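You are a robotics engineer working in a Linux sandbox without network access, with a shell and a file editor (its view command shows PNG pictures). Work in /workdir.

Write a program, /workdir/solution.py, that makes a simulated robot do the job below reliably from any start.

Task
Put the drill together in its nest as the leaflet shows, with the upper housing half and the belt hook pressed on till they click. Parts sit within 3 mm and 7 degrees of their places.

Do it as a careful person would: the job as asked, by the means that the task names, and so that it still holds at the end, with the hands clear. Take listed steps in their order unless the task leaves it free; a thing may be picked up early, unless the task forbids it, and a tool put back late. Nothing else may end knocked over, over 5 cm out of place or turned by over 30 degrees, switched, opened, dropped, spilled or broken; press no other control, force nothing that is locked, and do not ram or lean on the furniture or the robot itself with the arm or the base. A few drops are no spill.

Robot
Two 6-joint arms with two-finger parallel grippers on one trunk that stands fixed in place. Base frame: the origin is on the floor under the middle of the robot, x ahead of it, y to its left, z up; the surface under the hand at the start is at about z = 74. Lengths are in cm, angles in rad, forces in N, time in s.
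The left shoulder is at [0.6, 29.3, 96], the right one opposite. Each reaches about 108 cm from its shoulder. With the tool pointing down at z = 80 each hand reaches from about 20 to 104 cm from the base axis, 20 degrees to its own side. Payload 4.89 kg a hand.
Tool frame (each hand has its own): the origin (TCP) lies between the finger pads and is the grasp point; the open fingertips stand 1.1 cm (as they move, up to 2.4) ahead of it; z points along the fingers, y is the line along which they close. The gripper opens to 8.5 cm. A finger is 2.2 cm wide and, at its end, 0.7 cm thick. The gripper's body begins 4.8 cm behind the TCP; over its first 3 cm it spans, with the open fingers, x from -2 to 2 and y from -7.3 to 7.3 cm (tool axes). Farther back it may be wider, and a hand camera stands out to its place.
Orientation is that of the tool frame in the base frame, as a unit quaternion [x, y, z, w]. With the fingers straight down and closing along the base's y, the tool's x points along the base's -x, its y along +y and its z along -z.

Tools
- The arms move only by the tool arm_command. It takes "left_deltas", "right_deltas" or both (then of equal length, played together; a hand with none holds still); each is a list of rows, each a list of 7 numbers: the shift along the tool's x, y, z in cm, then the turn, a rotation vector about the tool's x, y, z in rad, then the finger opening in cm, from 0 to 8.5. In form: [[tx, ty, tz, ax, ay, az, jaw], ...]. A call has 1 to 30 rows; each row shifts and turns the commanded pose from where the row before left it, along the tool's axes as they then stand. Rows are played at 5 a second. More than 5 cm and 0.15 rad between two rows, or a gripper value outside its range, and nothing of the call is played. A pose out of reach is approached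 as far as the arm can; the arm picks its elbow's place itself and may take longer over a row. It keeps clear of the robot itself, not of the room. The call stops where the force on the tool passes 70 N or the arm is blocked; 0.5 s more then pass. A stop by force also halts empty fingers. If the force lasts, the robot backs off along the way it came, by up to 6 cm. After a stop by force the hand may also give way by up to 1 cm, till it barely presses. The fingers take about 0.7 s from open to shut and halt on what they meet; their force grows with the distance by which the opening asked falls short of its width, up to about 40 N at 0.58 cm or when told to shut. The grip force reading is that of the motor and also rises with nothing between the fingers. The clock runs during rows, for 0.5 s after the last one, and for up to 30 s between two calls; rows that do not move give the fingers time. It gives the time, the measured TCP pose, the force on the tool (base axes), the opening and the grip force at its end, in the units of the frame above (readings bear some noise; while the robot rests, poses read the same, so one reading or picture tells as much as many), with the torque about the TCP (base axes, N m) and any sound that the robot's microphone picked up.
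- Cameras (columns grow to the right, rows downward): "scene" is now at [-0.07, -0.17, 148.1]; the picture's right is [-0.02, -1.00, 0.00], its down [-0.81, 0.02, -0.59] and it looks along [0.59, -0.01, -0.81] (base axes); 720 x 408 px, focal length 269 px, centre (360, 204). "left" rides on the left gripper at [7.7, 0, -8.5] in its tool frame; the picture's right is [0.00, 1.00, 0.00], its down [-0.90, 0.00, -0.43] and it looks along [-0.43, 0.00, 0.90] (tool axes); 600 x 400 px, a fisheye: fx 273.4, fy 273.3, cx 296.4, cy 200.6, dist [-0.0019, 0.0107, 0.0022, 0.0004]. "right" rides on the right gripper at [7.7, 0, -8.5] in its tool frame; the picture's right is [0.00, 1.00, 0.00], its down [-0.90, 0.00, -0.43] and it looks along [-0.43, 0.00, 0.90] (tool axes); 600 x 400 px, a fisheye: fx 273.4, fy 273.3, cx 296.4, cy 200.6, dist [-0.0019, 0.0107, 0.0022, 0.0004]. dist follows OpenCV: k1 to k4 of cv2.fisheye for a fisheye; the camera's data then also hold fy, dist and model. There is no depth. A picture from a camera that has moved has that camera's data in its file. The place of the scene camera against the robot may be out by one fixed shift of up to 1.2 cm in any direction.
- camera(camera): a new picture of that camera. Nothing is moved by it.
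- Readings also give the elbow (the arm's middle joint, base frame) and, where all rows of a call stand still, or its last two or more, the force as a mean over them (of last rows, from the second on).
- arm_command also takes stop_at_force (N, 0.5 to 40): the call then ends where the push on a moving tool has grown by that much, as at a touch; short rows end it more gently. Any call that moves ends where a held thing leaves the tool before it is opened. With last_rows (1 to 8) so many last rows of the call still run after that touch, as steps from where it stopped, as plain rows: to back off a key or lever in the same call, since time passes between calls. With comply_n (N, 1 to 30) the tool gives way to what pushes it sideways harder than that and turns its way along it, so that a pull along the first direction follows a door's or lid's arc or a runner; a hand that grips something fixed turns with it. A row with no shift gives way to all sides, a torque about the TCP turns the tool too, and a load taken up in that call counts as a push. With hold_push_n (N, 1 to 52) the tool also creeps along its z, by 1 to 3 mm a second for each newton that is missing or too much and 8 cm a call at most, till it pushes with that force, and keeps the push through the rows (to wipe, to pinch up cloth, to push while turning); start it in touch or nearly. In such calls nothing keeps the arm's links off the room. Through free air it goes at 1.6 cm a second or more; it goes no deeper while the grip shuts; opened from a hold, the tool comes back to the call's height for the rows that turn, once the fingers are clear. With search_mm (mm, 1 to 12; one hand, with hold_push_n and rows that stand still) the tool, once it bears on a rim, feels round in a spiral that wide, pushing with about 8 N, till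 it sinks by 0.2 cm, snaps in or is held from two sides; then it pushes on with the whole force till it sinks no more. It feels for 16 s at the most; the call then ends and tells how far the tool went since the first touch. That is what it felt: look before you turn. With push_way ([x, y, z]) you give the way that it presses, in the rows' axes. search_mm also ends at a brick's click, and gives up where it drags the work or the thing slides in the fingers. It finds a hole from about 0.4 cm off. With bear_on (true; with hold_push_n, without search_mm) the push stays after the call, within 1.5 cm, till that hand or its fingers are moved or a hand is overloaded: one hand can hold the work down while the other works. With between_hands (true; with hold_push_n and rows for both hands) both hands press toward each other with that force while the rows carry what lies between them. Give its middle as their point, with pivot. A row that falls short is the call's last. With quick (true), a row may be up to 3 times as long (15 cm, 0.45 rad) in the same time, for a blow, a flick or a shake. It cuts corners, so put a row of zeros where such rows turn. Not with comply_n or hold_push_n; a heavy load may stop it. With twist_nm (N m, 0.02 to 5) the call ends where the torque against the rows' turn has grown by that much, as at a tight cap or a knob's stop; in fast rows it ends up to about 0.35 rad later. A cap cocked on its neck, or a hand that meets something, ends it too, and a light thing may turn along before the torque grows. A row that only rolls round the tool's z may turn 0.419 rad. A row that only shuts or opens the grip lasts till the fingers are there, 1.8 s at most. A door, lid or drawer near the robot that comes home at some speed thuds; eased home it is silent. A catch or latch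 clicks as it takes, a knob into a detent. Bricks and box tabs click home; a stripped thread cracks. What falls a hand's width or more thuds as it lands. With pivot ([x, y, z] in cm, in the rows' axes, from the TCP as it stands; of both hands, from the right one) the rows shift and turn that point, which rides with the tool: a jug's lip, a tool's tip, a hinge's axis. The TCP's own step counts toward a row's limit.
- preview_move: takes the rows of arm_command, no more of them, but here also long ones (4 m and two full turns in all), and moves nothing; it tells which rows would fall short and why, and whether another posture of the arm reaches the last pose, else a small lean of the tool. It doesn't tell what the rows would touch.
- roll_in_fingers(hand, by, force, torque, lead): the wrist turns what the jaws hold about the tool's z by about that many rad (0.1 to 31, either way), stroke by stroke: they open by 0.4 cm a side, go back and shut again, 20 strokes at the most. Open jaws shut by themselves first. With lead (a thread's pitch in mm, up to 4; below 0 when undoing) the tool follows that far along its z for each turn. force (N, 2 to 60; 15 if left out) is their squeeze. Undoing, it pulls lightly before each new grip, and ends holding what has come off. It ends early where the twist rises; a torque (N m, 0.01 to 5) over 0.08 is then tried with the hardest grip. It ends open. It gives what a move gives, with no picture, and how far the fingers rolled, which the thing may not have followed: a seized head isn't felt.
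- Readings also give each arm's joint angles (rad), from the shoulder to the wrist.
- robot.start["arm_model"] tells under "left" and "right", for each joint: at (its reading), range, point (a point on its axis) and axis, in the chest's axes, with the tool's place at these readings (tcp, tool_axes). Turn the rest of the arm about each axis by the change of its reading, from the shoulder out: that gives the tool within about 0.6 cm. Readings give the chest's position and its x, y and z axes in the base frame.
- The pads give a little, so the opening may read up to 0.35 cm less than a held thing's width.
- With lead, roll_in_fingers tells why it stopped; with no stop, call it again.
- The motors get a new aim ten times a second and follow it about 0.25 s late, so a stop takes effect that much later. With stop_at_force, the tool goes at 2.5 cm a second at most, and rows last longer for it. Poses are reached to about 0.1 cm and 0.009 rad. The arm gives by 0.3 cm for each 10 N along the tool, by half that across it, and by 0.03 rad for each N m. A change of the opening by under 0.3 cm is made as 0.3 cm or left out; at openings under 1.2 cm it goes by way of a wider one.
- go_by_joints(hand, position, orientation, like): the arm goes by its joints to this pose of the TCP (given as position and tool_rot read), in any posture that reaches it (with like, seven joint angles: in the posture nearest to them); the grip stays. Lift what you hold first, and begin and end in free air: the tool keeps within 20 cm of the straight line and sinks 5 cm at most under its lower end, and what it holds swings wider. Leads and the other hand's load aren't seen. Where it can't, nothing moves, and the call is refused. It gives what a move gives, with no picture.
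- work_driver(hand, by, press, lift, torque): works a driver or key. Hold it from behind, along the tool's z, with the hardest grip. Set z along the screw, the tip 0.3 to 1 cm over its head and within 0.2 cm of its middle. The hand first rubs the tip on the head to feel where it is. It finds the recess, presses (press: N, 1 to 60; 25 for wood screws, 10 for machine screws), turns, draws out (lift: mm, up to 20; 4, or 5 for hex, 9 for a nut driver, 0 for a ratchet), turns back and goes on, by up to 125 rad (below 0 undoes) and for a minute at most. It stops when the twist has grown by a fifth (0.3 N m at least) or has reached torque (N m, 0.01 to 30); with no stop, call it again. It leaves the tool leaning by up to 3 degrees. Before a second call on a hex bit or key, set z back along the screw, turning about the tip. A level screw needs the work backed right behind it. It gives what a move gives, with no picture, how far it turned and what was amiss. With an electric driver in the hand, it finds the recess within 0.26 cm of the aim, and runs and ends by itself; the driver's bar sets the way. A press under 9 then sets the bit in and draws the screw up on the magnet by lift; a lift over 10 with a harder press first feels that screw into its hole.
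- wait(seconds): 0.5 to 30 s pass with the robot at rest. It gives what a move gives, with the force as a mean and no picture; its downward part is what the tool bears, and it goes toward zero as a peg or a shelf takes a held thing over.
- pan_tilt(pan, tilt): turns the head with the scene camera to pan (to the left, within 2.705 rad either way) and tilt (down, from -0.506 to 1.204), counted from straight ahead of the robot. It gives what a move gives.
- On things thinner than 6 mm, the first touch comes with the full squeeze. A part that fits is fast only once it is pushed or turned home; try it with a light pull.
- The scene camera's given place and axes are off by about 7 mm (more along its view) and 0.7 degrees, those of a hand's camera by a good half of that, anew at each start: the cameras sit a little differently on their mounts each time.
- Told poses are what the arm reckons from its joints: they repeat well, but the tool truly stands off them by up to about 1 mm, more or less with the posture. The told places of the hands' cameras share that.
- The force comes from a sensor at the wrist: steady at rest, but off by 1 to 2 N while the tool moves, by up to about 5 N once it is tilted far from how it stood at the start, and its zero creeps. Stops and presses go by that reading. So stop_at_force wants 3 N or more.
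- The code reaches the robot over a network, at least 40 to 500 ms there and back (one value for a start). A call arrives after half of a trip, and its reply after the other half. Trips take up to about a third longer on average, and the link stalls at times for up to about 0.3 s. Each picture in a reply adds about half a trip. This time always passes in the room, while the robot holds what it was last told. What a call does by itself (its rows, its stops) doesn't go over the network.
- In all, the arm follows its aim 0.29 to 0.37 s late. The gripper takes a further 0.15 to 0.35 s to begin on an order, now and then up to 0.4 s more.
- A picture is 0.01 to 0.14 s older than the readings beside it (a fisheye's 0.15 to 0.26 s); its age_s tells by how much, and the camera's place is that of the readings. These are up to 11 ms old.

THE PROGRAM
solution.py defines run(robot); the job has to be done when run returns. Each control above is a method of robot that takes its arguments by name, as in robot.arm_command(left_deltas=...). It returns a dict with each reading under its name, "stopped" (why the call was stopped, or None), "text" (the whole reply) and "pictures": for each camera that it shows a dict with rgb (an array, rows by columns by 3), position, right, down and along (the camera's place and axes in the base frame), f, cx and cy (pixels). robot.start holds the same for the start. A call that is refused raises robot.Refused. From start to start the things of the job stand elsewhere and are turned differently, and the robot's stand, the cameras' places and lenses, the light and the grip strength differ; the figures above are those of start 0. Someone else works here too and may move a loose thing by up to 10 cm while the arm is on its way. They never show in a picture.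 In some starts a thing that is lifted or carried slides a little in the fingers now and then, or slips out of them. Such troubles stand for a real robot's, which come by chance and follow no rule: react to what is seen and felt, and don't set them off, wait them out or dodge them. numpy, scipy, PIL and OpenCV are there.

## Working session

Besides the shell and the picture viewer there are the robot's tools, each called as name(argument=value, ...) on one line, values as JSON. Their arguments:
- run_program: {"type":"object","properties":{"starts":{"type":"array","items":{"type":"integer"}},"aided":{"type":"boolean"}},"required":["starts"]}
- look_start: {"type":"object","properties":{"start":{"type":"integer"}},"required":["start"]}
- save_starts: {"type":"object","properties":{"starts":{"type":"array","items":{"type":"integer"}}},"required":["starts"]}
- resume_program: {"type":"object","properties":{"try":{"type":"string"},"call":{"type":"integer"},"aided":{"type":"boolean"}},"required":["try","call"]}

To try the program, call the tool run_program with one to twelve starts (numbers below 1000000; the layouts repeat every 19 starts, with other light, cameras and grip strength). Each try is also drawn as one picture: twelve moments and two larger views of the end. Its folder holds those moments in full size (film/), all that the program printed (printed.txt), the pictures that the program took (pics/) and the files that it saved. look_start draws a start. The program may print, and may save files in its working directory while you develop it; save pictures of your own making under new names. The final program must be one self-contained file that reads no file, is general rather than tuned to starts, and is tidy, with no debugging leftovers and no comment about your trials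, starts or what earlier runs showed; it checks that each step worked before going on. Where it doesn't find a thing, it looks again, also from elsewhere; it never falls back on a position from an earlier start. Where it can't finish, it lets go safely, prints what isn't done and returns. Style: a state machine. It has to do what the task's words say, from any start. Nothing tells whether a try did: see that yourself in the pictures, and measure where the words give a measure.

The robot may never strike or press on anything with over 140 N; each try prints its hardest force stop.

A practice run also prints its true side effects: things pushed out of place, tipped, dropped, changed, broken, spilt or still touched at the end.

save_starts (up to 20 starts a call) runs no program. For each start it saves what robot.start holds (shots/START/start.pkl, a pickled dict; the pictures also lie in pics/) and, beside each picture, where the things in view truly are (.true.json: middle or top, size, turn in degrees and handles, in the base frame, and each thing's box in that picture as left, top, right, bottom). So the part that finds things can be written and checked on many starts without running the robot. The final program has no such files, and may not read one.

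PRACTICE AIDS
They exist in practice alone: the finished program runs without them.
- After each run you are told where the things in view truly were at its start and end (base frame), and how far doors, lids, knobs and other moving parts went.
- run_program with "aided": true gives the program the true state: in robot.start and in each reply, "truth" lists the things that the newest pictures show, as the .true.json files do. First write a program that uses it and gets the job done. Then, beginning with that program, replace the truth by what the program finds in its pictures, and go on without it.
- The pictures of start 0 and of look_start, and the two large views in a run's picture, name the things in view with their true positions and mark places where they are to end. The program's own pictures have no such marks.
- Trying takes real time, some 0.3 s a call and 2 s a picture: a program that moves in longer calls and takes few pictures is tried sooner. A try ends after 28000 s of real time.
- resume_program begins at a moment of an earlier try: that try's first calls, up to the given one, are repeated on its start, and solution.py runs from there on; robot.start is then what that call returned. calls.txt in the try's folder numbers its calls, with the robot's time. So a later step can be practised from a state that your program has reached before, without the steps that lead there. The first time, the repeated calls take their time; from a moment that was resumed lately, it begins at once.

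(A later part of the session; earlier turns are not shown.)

```bash
cd /workdir; cp dev/prod_v1.py solution.py; md5sum solution.py; cat src/h_work.py
```

```text
afef3e29eace4e2a62b656a34734dadf  solution.py
# ----------------------------------------------------------------------------
# What the robot can do: look, take, put down and press.
# ----------------------------------------------------------------------------

# Where the hands look from, in the frame of the nest: x, y and the turn of the tool.
SURVEY = {"right": [(14, 7, 60), (38, 7, 10), (36, -15, -20), (10, -15, 0)],
          "left": [(-10, -15, 0), (-34, -15, 20), (-36, 7, -10), (-10, 5, -60)]}


def pointing_down(place, height, yaw):
    return shift(place[0], place[1], height) @ turn("z", yaw) @ DOWN


class Slip:
    """What a view tells of how a load has slid down or swung between the fingers. Where
    the camera looks along the way down, only a shift across its sight shows."""

    def __init__(self, load, grip, view):
        self.view, self.shape = view, load.shape
        self.evidence = Evidence(Backdrop(view, []), load.shape, carry(view.tool, load.middle), load.shape.radius + 2)
        self.pinch = shift(*carry(inverse(grip.pose), grip.pinch))
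        down = -view.tool[2, :3] * (1, 0, 1)
        across = np.cross((0, 1, 0), unit((self.pinch - inverse(TOOL_IN_CAMERA))[:3, 3]))
        self.way = down if abs(down @ across) > 0.35 else across
        depth = 2 * (finger_reach(grip.width) - self.pinch[2, 3])
        self.slides, self.swings = np.array(list(itertools.product(
            np.arange(-0.4, depth + 0.2, 0.05), range(-60, 61, 2)))).T
        self.guesses = np.array([shift(*slide * self.way) @ self.about_pinch("y", swing)
                                 for slide, swing in zip(self.slides, self.swings)]) @ load.pose

    def about_pinch(self, axis, degrees):
        return self.pinch @ turn(axis, degrees) @ inverse(self.pinch)

    def agreement(self, pose):
        _, _, edges, length, _ = self.evidence.exactly(self.view.tool @ pose)
        return edges / (length + 1)

    def rough_agreement(self, poses):
        _, _, edges, length, _ = self.evidence.roughly(self.view.tool @ poses, 0.05)
        return edges / (length + 1)

    def fitted(self, pose, freedom, reaches):
        body = Body(self.shape, pose, held=True)
        fit([self.view], [body], [freedom], reaches)
        return body.pose

    def plain(self):
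        """The likeliest pose that is still square to the pads."""
        small, way = self.shape.radius < 5, abs(self.way)
        best = np.argmax(self.rough_agreement(self.guesses) - 0.2 * small * (self.swings != 0)
                         - 0.03 * np.hypot(self.slides / 0.3, self.swings / 5) ** 0.7)
        freedom = np.r_[0.03 + 0.1 * way, np.radians([0.5, 1.5, 0.5])]
        if small:
            freedom = np.r_[0.005 + 0.1 * way, np.radians([0.2, 1.5 if self.swings[best] else 0.1, 0.2])]
        return self.fitted(self.guesses[best], freedom, (3, 2, 1.5))

    def twisted(self):
        """Likely poses of a rounded load, which can twist as it slides."""
        stacks = [self.about_pinch("z", twist) @ self.guesses[::2] for twist in range(-6, 7)]
        merits = np.concatenate([self.rough_agreement(stack) for stack in stacks])
        poses = best_distinct(self.shape, np.concatenate(stacks), merits, 6, 0.5)
        for reaches in ((6, 5, 4, 3, 2), (4, 3, 2, 1.5)):
            poses = [self.fitted(pose, leeway(0.1, 0.1, 1.5, 1.5), reaches) for pose in poses]
        return poses


class Worker:
    """The two arms, and the scene that they see and change."""

    def __init__(self, robot):
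        readings = dict(robot.start)
        self.robot, self.scene = robot, Scene()
        self.arms = [Arm(robot, name, readings) for name in ("left", "right")]
        self.planner = Planner(self.scene, self.arms)
        self.first_views = [arm.view_of(robot.start["pictures"][arm.name]) for arm in self.arms]

    # Moving about

    def park(self, arm):
        place = pointing_down(np.multiply(PARKED, (1, arm.side)), 103, 0)
        if apart(arm.pose, place)[0] > 2:
            arm.travel(place, self.scene.bodies())

    def use(self, arm):
        """Make room for one arm."""
        for other in self.arms:
            if other is not arm:
                self.park(other)

    def within_reach(self, arm, pose, obstacles):
        """The pose, drawn back towards the arm as far as it has to be."""
        back = -turn("z", arm.posture(pose).pan)[:3, 0]
        for distance in (0, 3, 6, 9, 13, 18):
            nearer = shift(*back * distance) @ pose
            if arm.can_be_at(nearer, obstacles, 1.2):
                return nearer
        return None

    def look_from(self, arm, pose):
        self.use(arm)
        arm.travel(pose, self.scene.bodies())
        return arm.look()

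    # Looking

    def look_about(self, arm, poses):
        """Pictures from those of the poses that the arm can get to, or near to."""
        self.use(arm)
        if arm.jaw < OPEN:
            arm.set_jaw(OPEN)
        views = []
        for pose in poses:
            pose = self.within_reach(arm, pose, self.scene.bodies())
            if pose is not None and arm.gets_to(pose, self.scene.bodies()):
                views.append(arm.look())
        return views

    def look_over_bench(self, arm, height=20.0, yaw=0.0):
        """Pictures of this arm's side of the bench."""
        return self.look_about(arm, [
            pointing_down(carry(self.scene.fixture.pose, (x, y, 0)), TABLE + height, angle + yaw)
            for x, y, angle in SURVEY[arm.name]])

    def calibrate(self, arm, views):
        """Find how a camera sits from the fixtures and the fingers; gives the fixtures' pose."""
        fixture = Body(self.scene.fixture.shape, self.scene.fixture.pose)
        fixture.pose[2, 3] = TABLE
        fit(views, [fixture], [leeway(1.5, 0.02, 0.05, 1.5)], (12, 12, 10, 8, 6, 4, 3, 2, 2), mounts=[arm.mount])
        fingers = Body(pads_shape(views[-1].opening), SAME, held=True, name="fingers")
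        fit(views, [fixture, fingers], [leeway(0.5, 0.15, 0.1, 0.5), leeway(0.03, 0.02, 0.02, 0.02)],
            (5, 4, 3, 2, 2, 1.5, 1.5), mounts=[arm.mount])
        return fixture.pose

    def viewpoints(self, arm, part):
        """Two poses of the tool from which a part shows well, and from different sides."""
        pose, obstacles = part.pose, self.scene.bodies(part)
        top = carry(pose, part.shape.corners)[:, 2].max()
        height = max(CRUISE + 1.3, top + (5 if part.small else 9))
        upturned, _ = part.shape.skin_seen(carry(inverse(pose), part.middle + 30 * UP))
        points = carry(pose, part.shape.skin[upturned[::3]])
        options = []
        for yaw in range(10 * (part.tries % 3) - 190, 170, 30):
            tool = self.within_reach(arm, pointing_down(part.middle, height, yaw), obstacles + [part])
            if tool is not None:
                eye = (tool @ inverse(TOOL_IN_CAMERA))[:3, 3]
                shown = np.ones(len(points), bool)
                for other in obstacles:
                    back = inverse(other.pose)
                    shown &= ~other.shape.hides(carry(back, points), carry(back, eye))
                options.append((shown.mean() + 2 * arm.ease(tool) - 0.03 * np.linalg.norm(eye - part.middle),
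                                unit(eye - part.middle), tool))
        if len(options) < 2:
            return []
        pair = max(itertools.combinations(options, 2),
                   key=lambda p: p[0][0] + p[1][0] + 1.5 * min(np.linalg.norm(p[0][1] - p[1][1]), 0.75))
        return sorted((option[2] for option in pair), key=lambda tool: apart(tool, arm.pose)[1])

    def look_round(self, place):
        """Two pictures of the surroundings of a place."""
        arm = self.nearest_arm(place)
        pan = arm.posture(pointing_down(place, TABLE + 16, 0)).pan
        return self.look_about(arm, [pointing_down(place, TABLE + 16, pan + yaw) for yaw in (-60, 60)])

    def look_closely(self, first, part):
        """Close pictures of a part, by the other hand if the first cannot get there."""
        for arm in sorted(self.arms, key=lambda arm: arm is not first):
            if views := self.look_about(arm, self.viewpoints(arm, part)):
                return views
        return []

    def measure(self, part, views):
        """Take a part's pose from close views of it; tells whether they show it."""
        if not views:
            return False
        scene = self.scene
        match = scene.match_at(part, part.middle, 0.8, scene.backdrops(part, views))
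        note("measure", part, match.pose, quality=match.quality, edges=match.edges, share=match.share, views=views)
        least = scene.least_quality(part, carry(match.pose, part.shape.middle))
        if match.quality < (least if match.edges > 0.22 else 0.6) or match.share < 0.35:
            return False
        part.lies_at(match.pose)
        return True

    def nearest_arm(self, place):
        return max(self.arms, key=lambda arm: arm.side * place[1])

    # Taking

    def still_there(self, plan):
        """Go above a part and look at it once more."""
        arm, part = plan.arm, plan.part
        before = part.pose @ plan.grip.pose @ shift(z=-APPROACH)
        view = self.look_from(arm, shift(z=arm.lift_needed(before, CRUISE)) @ before)
        self.scene.review([view], part)
        seen = Body(part.shape, part.pose)
        fit([view], [seen], [leeway(0.3, 0.01, 0.1, 4)], (6, 4, 3, 2, 1.5), self.scene.bodies(part))
        distance, angle = apart(seen.pose, part.pose)
        match = self.scene.match_of(part, seen.pose, [view])
        note("relook", part, seen.pose, distance=distance, angle=angle, quality=match.quality, share=match.share)
        if match.share < 0.25:
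            return True
        if match.quality < 0.6 * self.scene.least_quality(part, part.middle) or distance > 0.35 or angle > 6:
            return False
        part.lies_at(seen.pose)
        return True

    def grasp(self, plan):
        """Go down to a part, close the fingers on it and lift it. A low part that is
        only to be set aside is taken right down at the table."""
        arm, part, grip = plan.arm, plan.part, plan.grip
        room = carry(part.pose, grip.tips)[:, 2].min() - part.lowest()
        tool = shift(z=0.03 - room if 0 < room < 0.3 and part.small and not plan.final else 0) @ part.pose @ grip.pose
        before = tool @ shift(z=-APPROACH)
        arm.set_jaw(plan.opening)
        if arm.move(before, stride=1.0, stop_at_force=10):
            raise Setback(f"the hand met something above the {part.name}")
        arm.settle(before)
        arm.move(tool @ inverse(before) @ arm.pose, stride=0.45, stop_at_force=6)
        if apart(arm.pose, tool)[0] > 0.3:
            raise Setback(f"the fingers did not get down to the {part.name}")
        held = inverse(arm.pose) @ part.pose
        arm.set_jaw(grip.width - 0.9)
        note("grasp", part, part.pose, miss=(inverse(tool) @ arm.pose)[:3, 3], width=arm.width, want=grip.width, force=arm.reading("grasp_force"))
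        if not self.holds(plan):
            raise Setback(f"the fingers did not close on the {part.name}")
        arm.load = Body(part.shape, between_pads(held, grip), held=True)
        part.lost(part.middle)
        if (arm.move(shift(z=3) @ arm.pose, stride=0.8, rest=0)
                or arm.move(shift(z=arm.lift_needed(arm.pose, CRUISE)) @ arm.pose, stride=2.0)):
            raise Setback(f"the {part.name} did not come up")

    @staticmethod
    def holds(plan):
        return -0.5 < plan.arm.width - plan.grip.width < 0.25 and plan.arm.reading("grasp_force") > 8

    def measure_load(self, plan, view):
        """See how the part sits in the fingers."""
        load, part = plan.arm.load, plan.part
        if not self.holds(plan):
            raise Setback(f"the {part.name} has slipped out")
        slip = Slip(load, plan.grip, view)
        pose, twists = slip.plain(), part in (self.scene.lower, self.scene.upper)
        if twists:
            pose = max([pose, *slip.twisted()], key=lambda p: slip.agreement(p) + 0.06 * (p is pose))
        note("in hand", part, view.tool @ pose, moved=(pose - load.pose)[:3, 3], turned=np.degrees(step_between(load.pose, pose)[3:]).round(1), quality=slip.agreement(pose), views=[view])
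        if slip.agreement(pose) < (0.4 if twists else 0.15):
            raise Setback(f"the {part.name} sits in the fingers in a way that cannot be made out")
        load.pose = pose

    # Putting

    def lower_onto(self, plan, height):
        """Bring the load to a height over its target, then down till it touches.
        Gives how far short of the target it stays."""
        arm = plan.arm
        entry = shift(z=height) @ plan.tool_at_target()
        if arm.move(entry, stride=0.6, stop_at_force=8):
            return plan.height_left()
        arm.settle(entry)
        note("entry", plan.part, arm.pose @ arm.load.pose, miss=step_between(entry, arm.pose)[:3], save=True)
        beyond = 0.35 if plan.final and plan.part.drop else 0.6
        arm.move(shift(z=-height - beyond) @ arm.pose, stride=0.2, stop_at_force=6)
        note("touch", plan.part, arm.pose @ arm.load.pose, left=plan.height_left(), stopped=bool(arm.readings["stopped"]), force=arm.force)
        return plan.height_left()

    def let_go(self, plan):
        arm = plan.arm
        plan.part.lies_at(arm.pose @ arm.load.pose)
        arm.load = None
        arm.set_jaw(plan.grip.width + LET_GO)
        self.withdraw(arm)
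        arm.set_jaw(OPEN)

    @staticmethod
    def withdraw(arm):
        """Back out along the fingers, then rise."""
        back = arm.pose @ shift(z=-APPROACH)
        arm.move(back, stride=0.7, rest=0)
        arm.move(shift(z=max(3.0, arm.lift_needed(back, CRUISE))) @ back, stride=2.0)

    def aim(self, plan):
        """Carry the load over its place, and measure both from there. Where the load hides
        its place, or has missed it, that is first seen with the hand turned aside."""
        arm, part, scene = plan.arm, plan.part, self.scene
        base = scene.fixture if part is scene.lower else scene.upper if part is scene.hook else scene.lower
        hover = shift(z=part.travel + 2) @ plan.tool_at_target()
        asides = [shift(*hover[:3, 3] + 3 * UP) @ turn("z", yaw) @ pose_of(rotation=hover[:3, :3])
                  for yaw in (55, -55) if part is scene.upper or plan.misses]
        asides = [pose for pose in asides if arm.can_be_at(pose, scene.bodies(), 1.2)
                  and abs(arm.posture(pose).roll - arm.posture(hover).roll) < 90]
        asides.sort(key=lambda pose: apart(pose, arm.pose)[1])
        views = [self.look_from(arm, pose) for pose in asides[:1] + [hover]]
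        self.measure_load(plan, views[-1])
        seen = scene.refit(base, views)
        if len(views) == 1:
            seen = between(base.pose, seen, 2)[0]
        note("base", base, seen, moved=step_between(base.pose, seen)[:3], views=views)
        plan.target = seen @ inverse(base.pose) @ plan.aim
        return views

    def make_sure_of_room(self, plan, views):
        """Check that nothing has come to lie where the load and the hand have to go."""
        scene, arm = self.scene, plan.arm
        scene.review(views)
        for part in scene.parts:
            if not part.found and part is not plan.part:
                for match in scene.search(part, views)[:1]:
                    if match.quality > 0.55 and match.share > 0.5:
                        part.lies_at(match.pose)
        if (any(gap(Body(plan.part.shape, plan.target), other, 0.3) < 0.3 for other in scene.loose())
                or not self.planner.can_put(arm, plan.tool_at_target(), plan.grip, scene.bodies(), -0.15)):
            raise Setback(f"there is no room to put the {plan.part.name} down")

    def feel_in(self, plan):
        """Feel round for the pocket with the load."""
        plan.arm.push(8, rows=2, search_mm=4)
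        note("search", plan.part, plan.arm.pose @ plan.arm.load.pose, off=step_between(plan.target, plan.arm.pose @ plan.arm.load.pose)[:3], text=True)

    # Pressing

    @staticmethod
    def push_home(arm):
        """Push harder and harder till there is a click."""
        for force in (14, 25, 35):
            if not arm.clicked:
                arm.push(force, rows=10)
        return arm.clicked

    def bring_fingertips(self, arm, place, spot):
        """Shut the fingers and bring their tips down to a spot given in the frame of a place, with
        their narrow sides facing along its y. For a far spot they lean about their near edge."""
        edge = place @ shift(*np.add(spot, (0, -1.1, 0.3)))
        spot = carry(place, spot)
        upright = pointing_down(spot, spot[2] + finger_reach(0), heading(place[:3, 0]) + 90)
        self.use(arm)
        arm.set_jaw(0)
        tools = (edge @ turn("x", lean) @ inverse(edge) @ upright for lean in (0, 7, 14, 21))
        tool = next((t for t in tools if arm.route_to(shift(z=2.5) @ t, self.scene.bodies())), upright)
        arm.travel(shift(z=2.5) @ tool, self.scene.bodies())
        if arm.move(tool, stride=0.6, stop_at_force=6):
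            raise Setback("the fingertips met something on their way down")
        arm.settle(tool)

    def push_with_fingertips(self, arm, part):
        """Press on a part from above with the fingers shut; tells whether it clicked."""
        self.bring_fingertips(arm, part.pose, np.add(part.press_spot, UP))
        arm.clicked = False
        touched = arm.move(shift(z=-2) @ arm.pose, stride=0.2, stop_at_force=6)
        clicked = bool(touched) and self.push_home(arm)
        self.withdraw(arm)
        return clicked

    def stand_up(self, arm, position):
        """Push the top of the selector a little past upright with the side of the fingers,
        and ease off, so that it comes to rest on its foot."""
        place = pose_of(position, self.scene.lower.pose[:3, :3])
        self.bring_fingertips(arm, place, (0, 2.1, 0.55))
        outside = arm.pose
        arm.move(shift(*-1.02 * place[:3, 1]) @ outside, stride=0.1, stop_at_force=4)
        note("pushed", self.scene.selector, self.scene.selector.pose, at=carry(inverse(place), arm.pose[:3, 3]), force=arm.force, views=[arm.look()])  # dev
        arm.move(outside, stride=0.07)
        self.withdraw(arm)

    # Checking

    def sits_right(self, part, views):
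        """Measure a part at its place; tells whether it sits as it should."""
        if not views:
            raise Setback(f"neither hand can get a look at the {part.name}")
        scene = self.scene
        if part is not scene.lower and gap(scene.upper, scene.lower, 1) >= 1:
            scene.lower.pose = scene.refit(scene.lower, views)
        goal = min((scene.goal_of(part) @ twin for twin in part.twins), key=lambda pose: apart(pose, part.pose)[1])
        near = Body(part.shape, goal)
        fit(views, [near], [leeway(0.15, 0.1, 2, 2)], (4, 3, 2, 2, 1.5), scene.bodies(part))
        match = scene.match_of(part, near.pose, views)
        first = match.quality  # dev
        if match.quality < 0.6:
            guesses = np.array([shift(x, y, z) @ goal for x in (-0.3, 0, 0.3) for y in (-0.3, 0, 0.3)
                                for z in (0, 0.4, 0.8)])
            backdrops = scene.backdrops(part, views)
            others = [locate(part.shape, guesses, backdrops, scene.bodies(part), leeway(0.5, 0.5, 8, 8))]
            others += [scene.match_at(part, near.middle, 0.5, backdrops)] if part.small else []
            other = max(others, key=lambda other: other.quality)
            if other.quality > match.quality + 0.18 and other.edges > match.edges + 0.13:
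                match = other
        part.lies_at(match.pose)
        distance, angle = part.off_from(part.pose, goal)  # dev
        note("seat", part, part.pose, off=(inverse(scene.goal_of(part)) @ part.pose)[:3, 3], angle=angle, q=first, q2=match.quality, views=views)
        if match.quality < 0.2:
            part.lost(part.middle)
        return part.found and scene.at_goal(part)


def between_pads(held, grip):
    """A part's pose in the tool once the pads have centred it and turned it square."""
    pinched = pose_of(grip.pinch, grip.pose[:3, :3])
    miss = held @ pinched
    square = spin(np.cross(miss[:3, 1], (0, 1, 0))) @ miss[:3, :3]
    return pose_of(miss[:3, 3] * (1, 0, 1), square) @ inverse(pinched)
```

```bash
cd /workdir; cat src/i_job.py; cat src/f_parts.py
```

```text
# ----------------------------------------------------------------------------
# The job, as a state machine.
# ----------------------------------------------------------------------------

State = enum.Enum("State", "FIND_BENCH SURVEY CHOOSE SEARCH INSPECT TAKE SET_ASIDE PUT_IN "
                           "LIFT_OUT STRAIGHTEN PRESS PRESS_AGAIN CHECK LOOK_INSIDE RECOVER FINISH DONE")

SEARCH_ORDER = (0, 8, 1, 4, 6, 2, 7, 9, 3, 5)   # The plainest parts first.
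MOST_SEARCHES = 3
MOST_MISSES = 2
MOST_TRIES = 20
MOST_SETBACKS = 25


class Job(Worker):
    """Each state is a method of the same name that gives the next state."""

    def __init__(self, robot):
        super().__init__(robot)
        self.part = self.plan = None
        self.survey_views = []
        self.final = False
        self.setbacks = 0

    def run(self, state=State.FIND_BENCH):
        while state is not State.DONE:
            try:
                state = getattr(self, state.name.lower())()
            except (Setback, self.robot.Refused) as setback:
                print(f"{state.name}: {setback}")
                self.setbacks += 1
                if state is State.FINISH:
                    break
                state = State.RECOVER if self.setbacks < MOST_SETBACKS else State.FINISH
        self.report()

    def find_bench(self):
        """Find the nest and the leaflet, with more pictures if the first ones do not do."""
        scene, views = self.scene, self.first_views
        for y in (20, 35, 12):
            fixture = scene.find_fixture(views)
            if fixture.quality > 0.35:
                scene.fixture.lies_at(fixture.pose)
                leaflet = scene.find_leaflet(views)
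                if leaflet.quality > 0.5 and leaflet.share > 0.04:
                    scene.leaflet.lies_at(leaflet.pose)
                    return State.SURVEY
            outward = [pointing_down((58, y * arm.side), 110, 0) @ turn("y", -20) for arm in self.arms]
            views = views[-2:] + [self.look_from(arm, pose) for arm, pose in zip(self.arms, outward)]
        print("The nest and the leaflet are not to be seen.")
        return State.FINISH

    def survey(self):
        """Look over the bench, calibrate both cameras on the way, and find the parts.
        What shows only faintly from so far is left to the search."""
        scene, views, poses = self.scene, [], []
        for arm, first in zip(self.arms, self.first_views):
            own = [first] + self.look_over_bench(arm)
            poses.append(self.calibrate(arm, own))
            views += own
        scene.fixture.pose = between(*poses, 2)[0]
        scene.fixture.pose[2, 3] = TABLE
        for arm, pose in zip(self.arms, poses):
            arm.mount.bias += scene.fixture.position - pose[:3, 3]
        scene.leaflet.lies_at(scene.find_leaflet(views).pose)
        for part in (scene.parts[i] for i in SEARCH_ORDER):
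            matches = scene.search(part, views)
            if matches: note("survey", part, matches[0].pose, quality=matches[0].quality, merits=np.array([m.merit for m in matches[:2]]))  # dev
            if beyond_doubt(matches):
                part.lies_at(matches[0].pose)
        self.survey_views = views
        return State.CHOOSE

    def choose(self):
        """Pick the part to deal with next: a missing one, one in the way, or the next step's."""
        scene = self.scene
        for arm in self.arms:
            if arm.popped:
                print("A catch has sprung open.")
                arm.popped = scene.upper.seated = scene.hook.seated = False
        step = next((p for p in scene.parts if not p.seated), None)
        if step is None:
            return State.FINISH
        missing = [scene.parts[i] for i in SEARCH_ORDER if not scene.parts[i].found]
        if step.clicked and scene.at_goal(step) and not missing:
            self.part = step
            return State.PRESS_AGAIN
        in_the_way = [p for p in reversed(scene.loose()) if (p is not step or p is scene.upper)
                      and gap(p, self.planner.room_for_drill(), 1.0) < 1.0]
        self.part = (missing + in_the_way + [step])[0]
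        self.final = not missing and not in_the_way
        self.part.tries += 1
        note("choose", self.part, None, save=True)
        if self.part.tries > MOST_TRIES:
            return State.FINISH
        if missing:
            return State.SEARCH
        return State.LOOK_INSIDE if self.final and step is scene.upper else State.INSPECT

    def search(self):
        """Look for a part, and go close to each place where it seems to lie."""
        part, tried = self.part, []
        for views in self.sweeps(part):
            self.scene.review(views)
            matches = [match for match in self.scene.search(part, views)
                       if all(apart(match.pose, pose)[0] > 0.7 for pose in tried)]
            for match in matches[:3]:
                part.lies_at(match.pose)
                if self.measure(part, self.look_closely(self.nearest_arm(part.middle), part)):
                    return State.CHOOSE
                part.found = False
                tried.append(match.pose)
        part.searches += 1
        if part.searches < MOST_SEARCHES:
            return State.CHOOSE
        print(f"The {part.name} is nowhere to be seen.")
        return State.FINISH

    def sweeps(self, part):
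        """Sets of pictures that may show a part: round where it was last seen, then of the whole bench."""
        yield self.survey_views if part.last_seen is None else self.look_round(part.last_seen)
        for height, yaw in ((23, 35), (16, -35)):
            yield [view for arm in self.arms for view in self.look_over_bench(arm, height, yaw + 20 * part.searches)]

    def inspect(self):
        """Measure the part and its neighbours from close by, and plan the move."""
        part, scene = self.part, self.scene
        plan = self.planner.for_part(part, self.final, scene.bodies(part))
        views = self.look_closely(plan.arm if plan else self.nearest_arm(part.middle), part)
        scene.review(views, part)
        if not self.measure(part, views):
            part.lost(part.middle)
            return State.CHOOSE
        if self.final and part in scene.inner and scene.at_goal(part):
            part.seated = True
            return State.CHOOSE
        for other in scene.loose(part):
            if other.small and gap(part, other, 4) < 4:
                self.measure(other, views)
        if not all(p.found for p in scene.parts):
            return State.CHOOSE
        self.plan = self.planner.for_part(part, self.final, scene.bodies(part))
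        if self.plan:
            return State.TAKE
        self.part, self.final = self.planner.blocker(part, self.final), False
        if self.part is None or self.part.tries > MOST_TRIES:
            raise Setback(f"there is no way to take the {part.name}")
        self.part.tries += 1
        return State.INSPECT

    def take(self):
        plan = self.plan
        if not self.still_there(plan):
            plan.part.lost(plan.part.middle)
        if not all(p.found for p in self.scene.parts):
            return State.CHOOSE
        self.grasp(plan)
        if not plan.part.small:
            self.measure_load(plan, plan.arm.look())
        return State.PUT_IN if plan.final else State.SET_ASIDE

    def set_aside(self):
        """Lay the load on its free spot."""
        plan = self.plan
        view = self.look_from(plan.arm, shift(z=4) @ plan.tool_at_target())
        self.measure_load(plan, view)
        self.make_sure_of_room(plan, [view])
        if self.lower_onto(plan, 0.6) > 0.6:
            raise Setback(f"something is under the {plan.part.name}")
        self.let_go(plan)
        return State.CHOOSE

    def put_in(self):
        """Lower the load into its place, feeling for it if it catches on a rim. That way the upper
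        half could knock other parts, and the selector rock the housing, so they are first aimed anew."""
        plan, part = self.plan, self.plan.part
        plan.arm.clicked = False
        self.make_sure_of_room(plan, self.aim(plan))
        caught = self.lower_onto(plan, part.travel + 0.3) > part.proud + 0.27
        if caught and (plan.misses or part not in (self.scene.upper, self.scene.selector)):
            self.feel_in(plan)
        if plan.arm.popped and not plan.arm.clicked:
            raise Setback("the housing has to be closed again first")
        if plan.height_left() > part.proud + 0.27:
            return State.LIFT_OUT
        if part.proud:
            return State.PRESS
        self.let_go(plan)
        return State.STRAIGHTEN if part is self.scene.selector else State.CHECK

    def lift_out(self):
        """Raise a load that has not gone in."""
        plan = self.plan
        plan.arm.move(shift(z=plan.part.travel + 1) @ plan.arm.pose, stride=0.4)
        plan.misses += 1
        if plan.misses > MOST_MISSES:
            raise Setback(f"the {plan.part.name} does not go in")
        return State.PUT_IN

    def straighten(self):
        """The selector's tab can tip it outward in its slot, by too little for the pictures to show."""
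        self.stand_up(self.plan.arm, self.plan.target[:3, 3])
        return State.CHECK

    def press(self):
        """Press the load home. Without a click it is put in once more, and then left to the fingertips."""
        plan = self.plan
        note("prepress", plan.part, None, save=True)
        plan.part.clicked = self.push_home(plan.arm)
        note("pressed", plan.part, None, left=plan.height_left(), clicked=plan.arm.clicked)
        if not plan.part.clicked and (not plan.misses or plan.height_left() > 0.2):
            return State.LIFT_OUT
        self.let_go(plan)
        return State.CHECK

    def press_again(self):
        """Press with the fingertips on a part that sits right but may not be fast."""
        self.part.clicked |= self.push_with_fingertips(self.plan.arm, self.part)
        return State.CHECK if self.part.clicked else State.CHOOSE

    def check(self):
        """See whether the part sits in its place, and is fast if it has to be."""
        part, scene = self.part, self.scene
        views = self.look_closely(self.plan.arm, part)
        sits = self.sits_right(part, views)
        part.seated = part.clicked if part.proud else sits
        if part.clicked and not sits:
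            part.lies_at(scene.goal_of(part))
        if part is scene.lower and sits:
            part.pose = levelled(part.pose, scene.goal_of(part)[2, 3])
        scene.review(views)
        print(f"{part.name}: {'in place' if part.seated else 'not in place yet'}")
        return State.PRESS_AGAIN if sits and not part.seated else State.CHOOSE

    def look_inside(self):
        """Make sure that the inner parts still sit right before the housing is closed."""
        scene, arm = self.scene, self.plan.arm
        views = self.look_closely(arm, scene.lower)
        for part in scene.inner:
            part.seated = self.sits_right(part, views) or self.sits_right(part, self.look_closely(arm, part))
        return State.INSPECT if all(part.seated for part in scene.inner) else State.CHOOSE

    def recover(self):
        """Get the hands clear, and lay down what is still held."""
        if not self.scene.leaflet.found:
            return State.FIND_BENCH
        if self.plan is None:
            return State.CHOOSE if any(p.found for p in self.scene.parts) else State.SURVEY
        plan, arm = self.plan, self.plan.arm
        held = arm.load and self.holds(plan)
        arm.failures.append((plan.aim if held else plan.start) @ plan.grip.pose)
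        if held:
            arm.move(shift(z=arm.lift_needed(arm.pose, CRUISE + 1.5)) @ arm.pose, stride=1.0)
            plan.target, plan.final = self.planner.spot_for_load(plan), False
            if plan.target is None:
                raise Setback(f"there is no spot for the {plan.part.name}")
            arm.travel(shift(z=4) @ plan.tool_at_target(), self.scene.bodies())
            self.lower_onto(plan, 2.0)
            self.let_go(plan)
            return State.CHOOSE
        if arm.load:
            plan.part.lost(arm.pose[:3, 3])
            arm.load = None
        if arm.lift_needed(arm.pose, CRUISE + 2) > 0:
            arm.set_jaw(max(plan.opening, arm.width))
            self.withdraw(arm)
        return State.CHOOSE

    def finish(self):
        """Let go of anything held, at the height of what is under it, and get the hands clear."""
        for arm in self.arms:
            if arm.load:
                arm.move(shift(z=TABLE - arm.bodies_at(arm.pose)[1].lowest()) @ arm.pose, stride=0.4, stop_at_force=5)
                self.let_go(self.plan)
            self.park(arm)
        return State.DONE

    def report(self):
        left = [part.name for part in self.scene.parts if not part.seated]
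        print(f"Not done: {', '.join(left)}." if left else "The drill is put together.")


def run(robot):
    Job(robot).run()
# ----------------------------------------------------------------------------
# The parts, and what is known of the table.
# ----------------------------------------------------------------------------

SAME = np.eye(4)
HOUSING_IN_NEST = shift(-0.835, 0.465, 4.8)


class Handle:
    """A box within a part, by whose opposite faces it can be taken. axes names the
    directions in which the fingers may close, and final those that do for putting it in;
    cost tells how poor a hold it gives."""

    def __init__(self, xs, ys, zs, axes, final="", yaw=0.0, cost=0.0):
        self.pose = shift(*np.mean([xs, ys, zs], axis=1)) @ turn("z", yaw)
        self.half = np.ptp([xs, ys, zs], axis=1) / 2
        self.axes, self.final, self.cost = axes, final, cost


class Part(Body):
    """A part of the drill. Its axes are those of the housing once it is put in.
    goal: its place in the housing; travel: how far it goes down into that place;
    rests: other ways in which it can lie; twins: half turns that leave it the same;
    proud: how far it stands above its place until it is pressed home, at its press_spot;
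    drop: how far above its place it is let go, as the fingers meet the rim;
    stance: how it is best stood upright on the table."""

    def __init__(self, name, shape, goal=(0, 0, 0), travel=0.0, handles=(), rests=(), twins="",
                 proud=0.0, press_spot=None, drop=0.0, stance=SAME):
        super().__init__(shape, SAME, name=name)
        self.goal, self.travel, self.handles = shift(*goal), travel, handles
        self.proud, self.press_spot, self.drop, self.stance = proud, press_spot, drop, stance
        self.rests = [SAME, *rests]
        self.twins = [SAME, *(turn(axis, 180) for axis in twins)]
        self.found = self.seated = self.clicked = False
        self.last_seen = None
        self.tries = self.searches = 0

    def lost(self, place):
        self.found, self.seated, self.last_seen = False, False, place

    @property
    def small(self):
        return self.shape.radius < 5

    def off_from(self, pose, other):
        """The distance and the angle between two poses of this part."""
        return min((apart(pose @ twin, other) for twin in self.twins), key=lambda off: off[1])

    def lies_at(self, pose):
        """Take a measured pose. The drive unit is round, so its roll is left out."""
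        if self.name == "drive unit":
            across = unit(np.cross(UP, pose[:3, 0]))
            pose = pose_of(pose[:3, 3], np.c_[pose[:3, 0], across, np.cross(pose[:3, 0], across)])
        self.pose, self.found = pose, True
        self.pose = shift(z=max(0.0, TABLE - self.lowest())) @ pose


def drill_parts():
    """The parts in the order of the leaflet."""
    sides = [turn("x", 90), turn("y", 90)]
    grip = about(2.13, -1.31), about(0.9, -1.63)
    return [
        Part("lower housing half", lower_half_shape(), (0, 0, 0), 4.0,
             [Handle(*grip, (-0.9, 0), "x", "x", yaw=-13)]),
        Part("drive unit", drive_shape(), (5.5, 6.86, -0.05), 2.6,
             [Handle(about(1.1, x), about(radius), (-0.6, 0.0), "y", final, cost=0.9 * (abs(x) - 2))
              for x, radius, final in ((-2, 2.25, "y"), (-3, 2.25, "y"), (-4.2, 2.25, ""), (4.6, 2.1, ""))],
             drop=1.0, stance=turn("y", -2.8)),
        Part("speed trigger", trigger_shape(), (0.445, 1.64, 0), 1.0,
             [Handle((-2.25, -0.22), about(1.32), about(0.93), "yz", "y"),
              Handle((-2.25, 2.2), (-0.66, 1.05), about(0.45), "x")],
             [turn("x", 90), turn("x", -90), turn("x", 180), turn("y", -90)]),
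        Part("motor controller", controller_shape(), (-1.635, -2.76, 0.07), 1.0,
             [Handle(about(1.0), about(1.7), about(0.88), "xyz", "x")], sides + [turn("x", 180)], "z"),
        Part("terminal block", terminal_shape(), (-0.575, -8.755, 0), 1.4,
             [Handle(about(1.76), about(0.63), about(1.37), "xyz", "y")], sides, "xyz"),
        Part("lamp module", lamp_shape(), (2.915, -8.45, 0), 1.0,
             [Handle(about(0.53), about(0.675), about(0.92), "xyz", "y")], sides, "xyz"),
        Part("gear selector", selector_shape(), (1.845, 9.86, 0), 0.9,
             [Handle(about(1.175), (-0.45, 0), about(0.85), "xz", "x"),
              Handle(about(0.56), about(0.45), about(0.28), "y")],
             sides + [turn("x", -90), turn("x", -130)], "y", stance=turn("x", -3)),
        Part("reversing bar", bar_shape(), (-0.385, 3.93, 0), 2.8,
             [Handle(about(0.49), about(0.29), (1.0, 2.74), "xy", "x"),
              Handle(about(0.49), about(0.29), (-2.74, -1.0), "xy", "x")], sides, "xyz"),
        Part("upper housing half", upper_half_shape(), (0, 0, 0), 2.9,
             [Handle(*grip, (0, 1.1), "x", "x", yaw=-13)], proud=0.3, press_spot=(-1.1, -0.4, 2.3)),
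        Part("belt hook", hook_shape(), (0.04, -6.79, 4.7), 0.6,
             [Handle(about(0.84), (-2.86, -1.38), (-0.7, 0.6), "xz", "x"),
              Handle(about(0.7), about(2.86), about(0.3), "y")],
             [turn("y", 90), turn("y", -90), turn("x", 180)], proud=0.18, press_spot=(0, -2.12, 0.6))]


def lying(shape, rest, floor):
    """The pose of a shape that lies on a floor with its middle over the origin."""
    pose = rest @ shift(*-shape.middle)
    return shift(z=floor - carry(pose, shape.corners)[:, 2].min()) @ pose


def guesses_near(shape, rests, place, floor, spread, yaws=(-180, 180)):
    """Poses on a grid around a place, in each rest and turned every way."""
    step = 1.5 * coarseness(shape)
    offsets = step * np.arange(-np.ceil(spread / step), np.ceil(spread / step) + 1)
    turns = np.arange(*yaws, np.degrees(2 * step / np.linalg.norm(shape.high - shape.low)))
    poses = np.array([turn("z", a) @ lying(shape, rest, floor) for rest in rests for a in turns])
    places = np.array([shift(place[0] + x, place[1] + y) for x in offsets for y in offsets
                       if np.hypot(x, y) < spread + step / 2])
    return (places[:, None] @ poses).reshape(-1, 4, 4)


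class Scene:
    """The fixtures, the leaflet and the parts, as far as they have been seen."""

    def __init__(self):
        self.fixture = Part("nest", fixture_shape())
        self.leaflet = Part("leaflet", leaflet_shape())
        self.parts = drill_parts()
        self.lower, *self.inner, self.upper, self.hook = self.parts
        self.selector = next(part for part in self.inner if part.name == "gear selector")

    def goal_of(self, part):
        housing = self.fixture.pose @ HOUSING_IN_NEST if part is self.lower else self.lower.pose
        return housing @ part.goal

    def at_goal(self, part):
        distance, angle = part.off_from(part.pose, self.goal_of(part))
        return distance < 0.29 + part.proud and angle < 6

    def bodies(self, *but):
        return [b for b in (self.fixture, self.leaflet, *self.parts) if b.found and b not in but]

    def loose(self, *but):
        return [p for p in self.parts if p.found and not p.seated and p not in but]

    def floor_at(self, part, place):
        """The height of the table, the plate or the housing under a place."""
        if self.lower.found and part is not self.lower and part.small:
            x, y, z = carry(inverse(self.lower.pose), place)
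            if self.lower.shape.gap_to(np.array([(x, y, -0.5)]), 2) < (1 if z > -2 else 0):
                return self.lower.position[2] - 0.6
        local = carry(inverse(self.fixture.pose), place)
        for xs, ys, top, _ in PLATES:
            if xs[0] < local[0] < xs[1] and ys[0] < local[1] < ys[1]:
                return TABLE + top + CHAMFER
        return TABLE

    def least_quality(self, part, place):
        """How well close views have to agree with a part at a place. It shows
        poorly on the housing, and a white one on the trays."""
        height = self.floor_at(part, place) - TABLE
        if place[2] > TABLE + 4 or ("white" in part.shape.colours and 0 < height < NEST_PLATE):
            return 0.33
        return 0.5 if part.small else 0.42

    @staticmethod
    def showing(backdrops, place, count):
        """The backdrops of the views that show a place best."""
        points = place + np.vstack([np.eye(3), -np.eye(3)[:2]])

        def worth(backdrop):
            view = backdrop.view
            distances = np.linalg.norm(points - view.eye, axis=1)
            ranges = view.sample(backdrop.ranges * backdrop.plain, view.pixels(points), cv2.INTER_NEAREST)
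            return ((ranges > distances - 0.5) / distances).mean()
        return [b for b in sorted(backdrops, key=worth, reverse=True)[:count] if worth(b) > 0]

    def match_at(self, part, place, spread, backdrops):
        """The best match of a part that lies about a place. Lying flat counts as
        likelier than leaning on something."""
        shape, others = part.shape, self.bodies(part)
        guesses = guesses_near(shape, part.rests, place, self.floor_at(part, place), spread)
        if part.found:
            guesses = np.concatenate([guesses, [part.pose]])
        leaning = locate(shape, guesses, backdrops, others, leeway(9, 0.5, 10, 90))
        place = carry(leaning.pose, shape.middle)
        floor = self.floor_at(part, place)
        if not part.small or floor > TABLE + 1:
            return leaning
        flat = locate(shape, guesses_near(shape, part.rests, place, floor, 0.5), backdrops, others,
                      leeway(9, 0.12, 0.3, 90))
        alike = part.off_from(flat.pose, leaning.pose)[1] < 25
        if flat.merit < leaning.merit - 0.1 * abs(leaning.merit) * alike:
            return leaning
        flat.pose = shift(z=floor - Body(shape, flat.pose).lowest()) @ flat.pose
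        return flat

    def backdrops(self, part, views, wary=False):
        return [Backdrop(view, self.bodies(part) + view.loads, wary) for view in views]

    def search(self, part, views):
        """Matches of a part anywhere in the views, the best first."""
        backdrops = self.backdrops(part, views, wary=True)
        size = part.shape.high - part.shape.low
        plane = shift(z=min(size.min() / 2, 2) + 0.6) @ self.fixture.pose
        places = likely_places(part.shape, backdrops, plane, 10 if part.small else 3)
        if part.last_seen is not None:
            floor = self.floor_at(part, part.last_seen)
            if floor > TABLE + 1:
                places += likely_places(part.shape, backdrops, shift(z=floor - TABLE - 0.6) @ plane, 4)
        matches = [self.match_at(part, place, 0.4 + 0.17 * size.max(), best)
                   for place in places
                   if place[0] > Posture.STAND_REACH and (best := self.showing(backdrops, place, 3))]
        return sorted((m for m in matches if min(m.quality, m.edges, m.share) > 0.15),
                      key=lambda match: -match.merit * match.edges)

    def review(self, views, *but):
        """Give up for lost the loose parts that the views do not show where they were."""
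        for part in self.loose(*but):
            near = [view for view in views if np.linalg.norm(view.eye - part.middle) < 32]
            if near:
                match = self.match_of(part, part.pose, near)
                if match.share > 0.5 and match.quality < 0:
                    part.lost(part.middle)

    def find_fixture(self, views):
        guesses = guesses_near(self.fixture.shape, [SAME], (68, -10), TABLE, 42)
        return locate(self.fixture.shape, guesses, [Backdrop(view, []) for view in views], [],
                      leeway(9, 0.3, 0.3, 90))

    def find_leaflet(self, views):
        """The leaflet stands behind the nest and faces it."""
        guesses = guesses_near(self.leaflet.shape, [SAME], (0, 29), 0, 24, (-40, 40))
        backdrops = [Backdrop(view, [self.fixture]) for view in views]
        return locate(self.leaflet.shape, self.fixture.pose @ guesses, backdrops, [self.fixture],
                      leeway(9, 0.1, 0.1, 90))

    def refit(self, part, views):
        """The pose in which the views show a part that can hardly have moved."""
        evidence = [Evidence(backdrop, part.shape, part.middle, part.shape.radius + 1)
                    for backdrop in self.backdrops(part, views)]
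        poses = []
        for x, y in itertools.product((0, 0.22, -0.22), repeat=2):
            seen = Body(part.shape, shift(x, y) @ part.pose)
            fit(views, [seen], [leeway(0.2, 0.001, 0.01, 0.5)], (5, 4, 3, 2, 1.5),
                self.bodies(part) + views[-1].loads, priors=[part.pose])
            poses.append(seen.pose)
        return max(poses, key=lambda pose: Match(pose, evidence).merit)

    def match_of(self, part, pose, views):
        """How well the views agree with a part at a pose."""
        middle = carry(pose, part.shape.middle)
        return Match(pose, [Evidence(backdrop, part.shape, middle, part.shape.radius + 1)
                            for backdrop in self.backdrops(part, views)])
```

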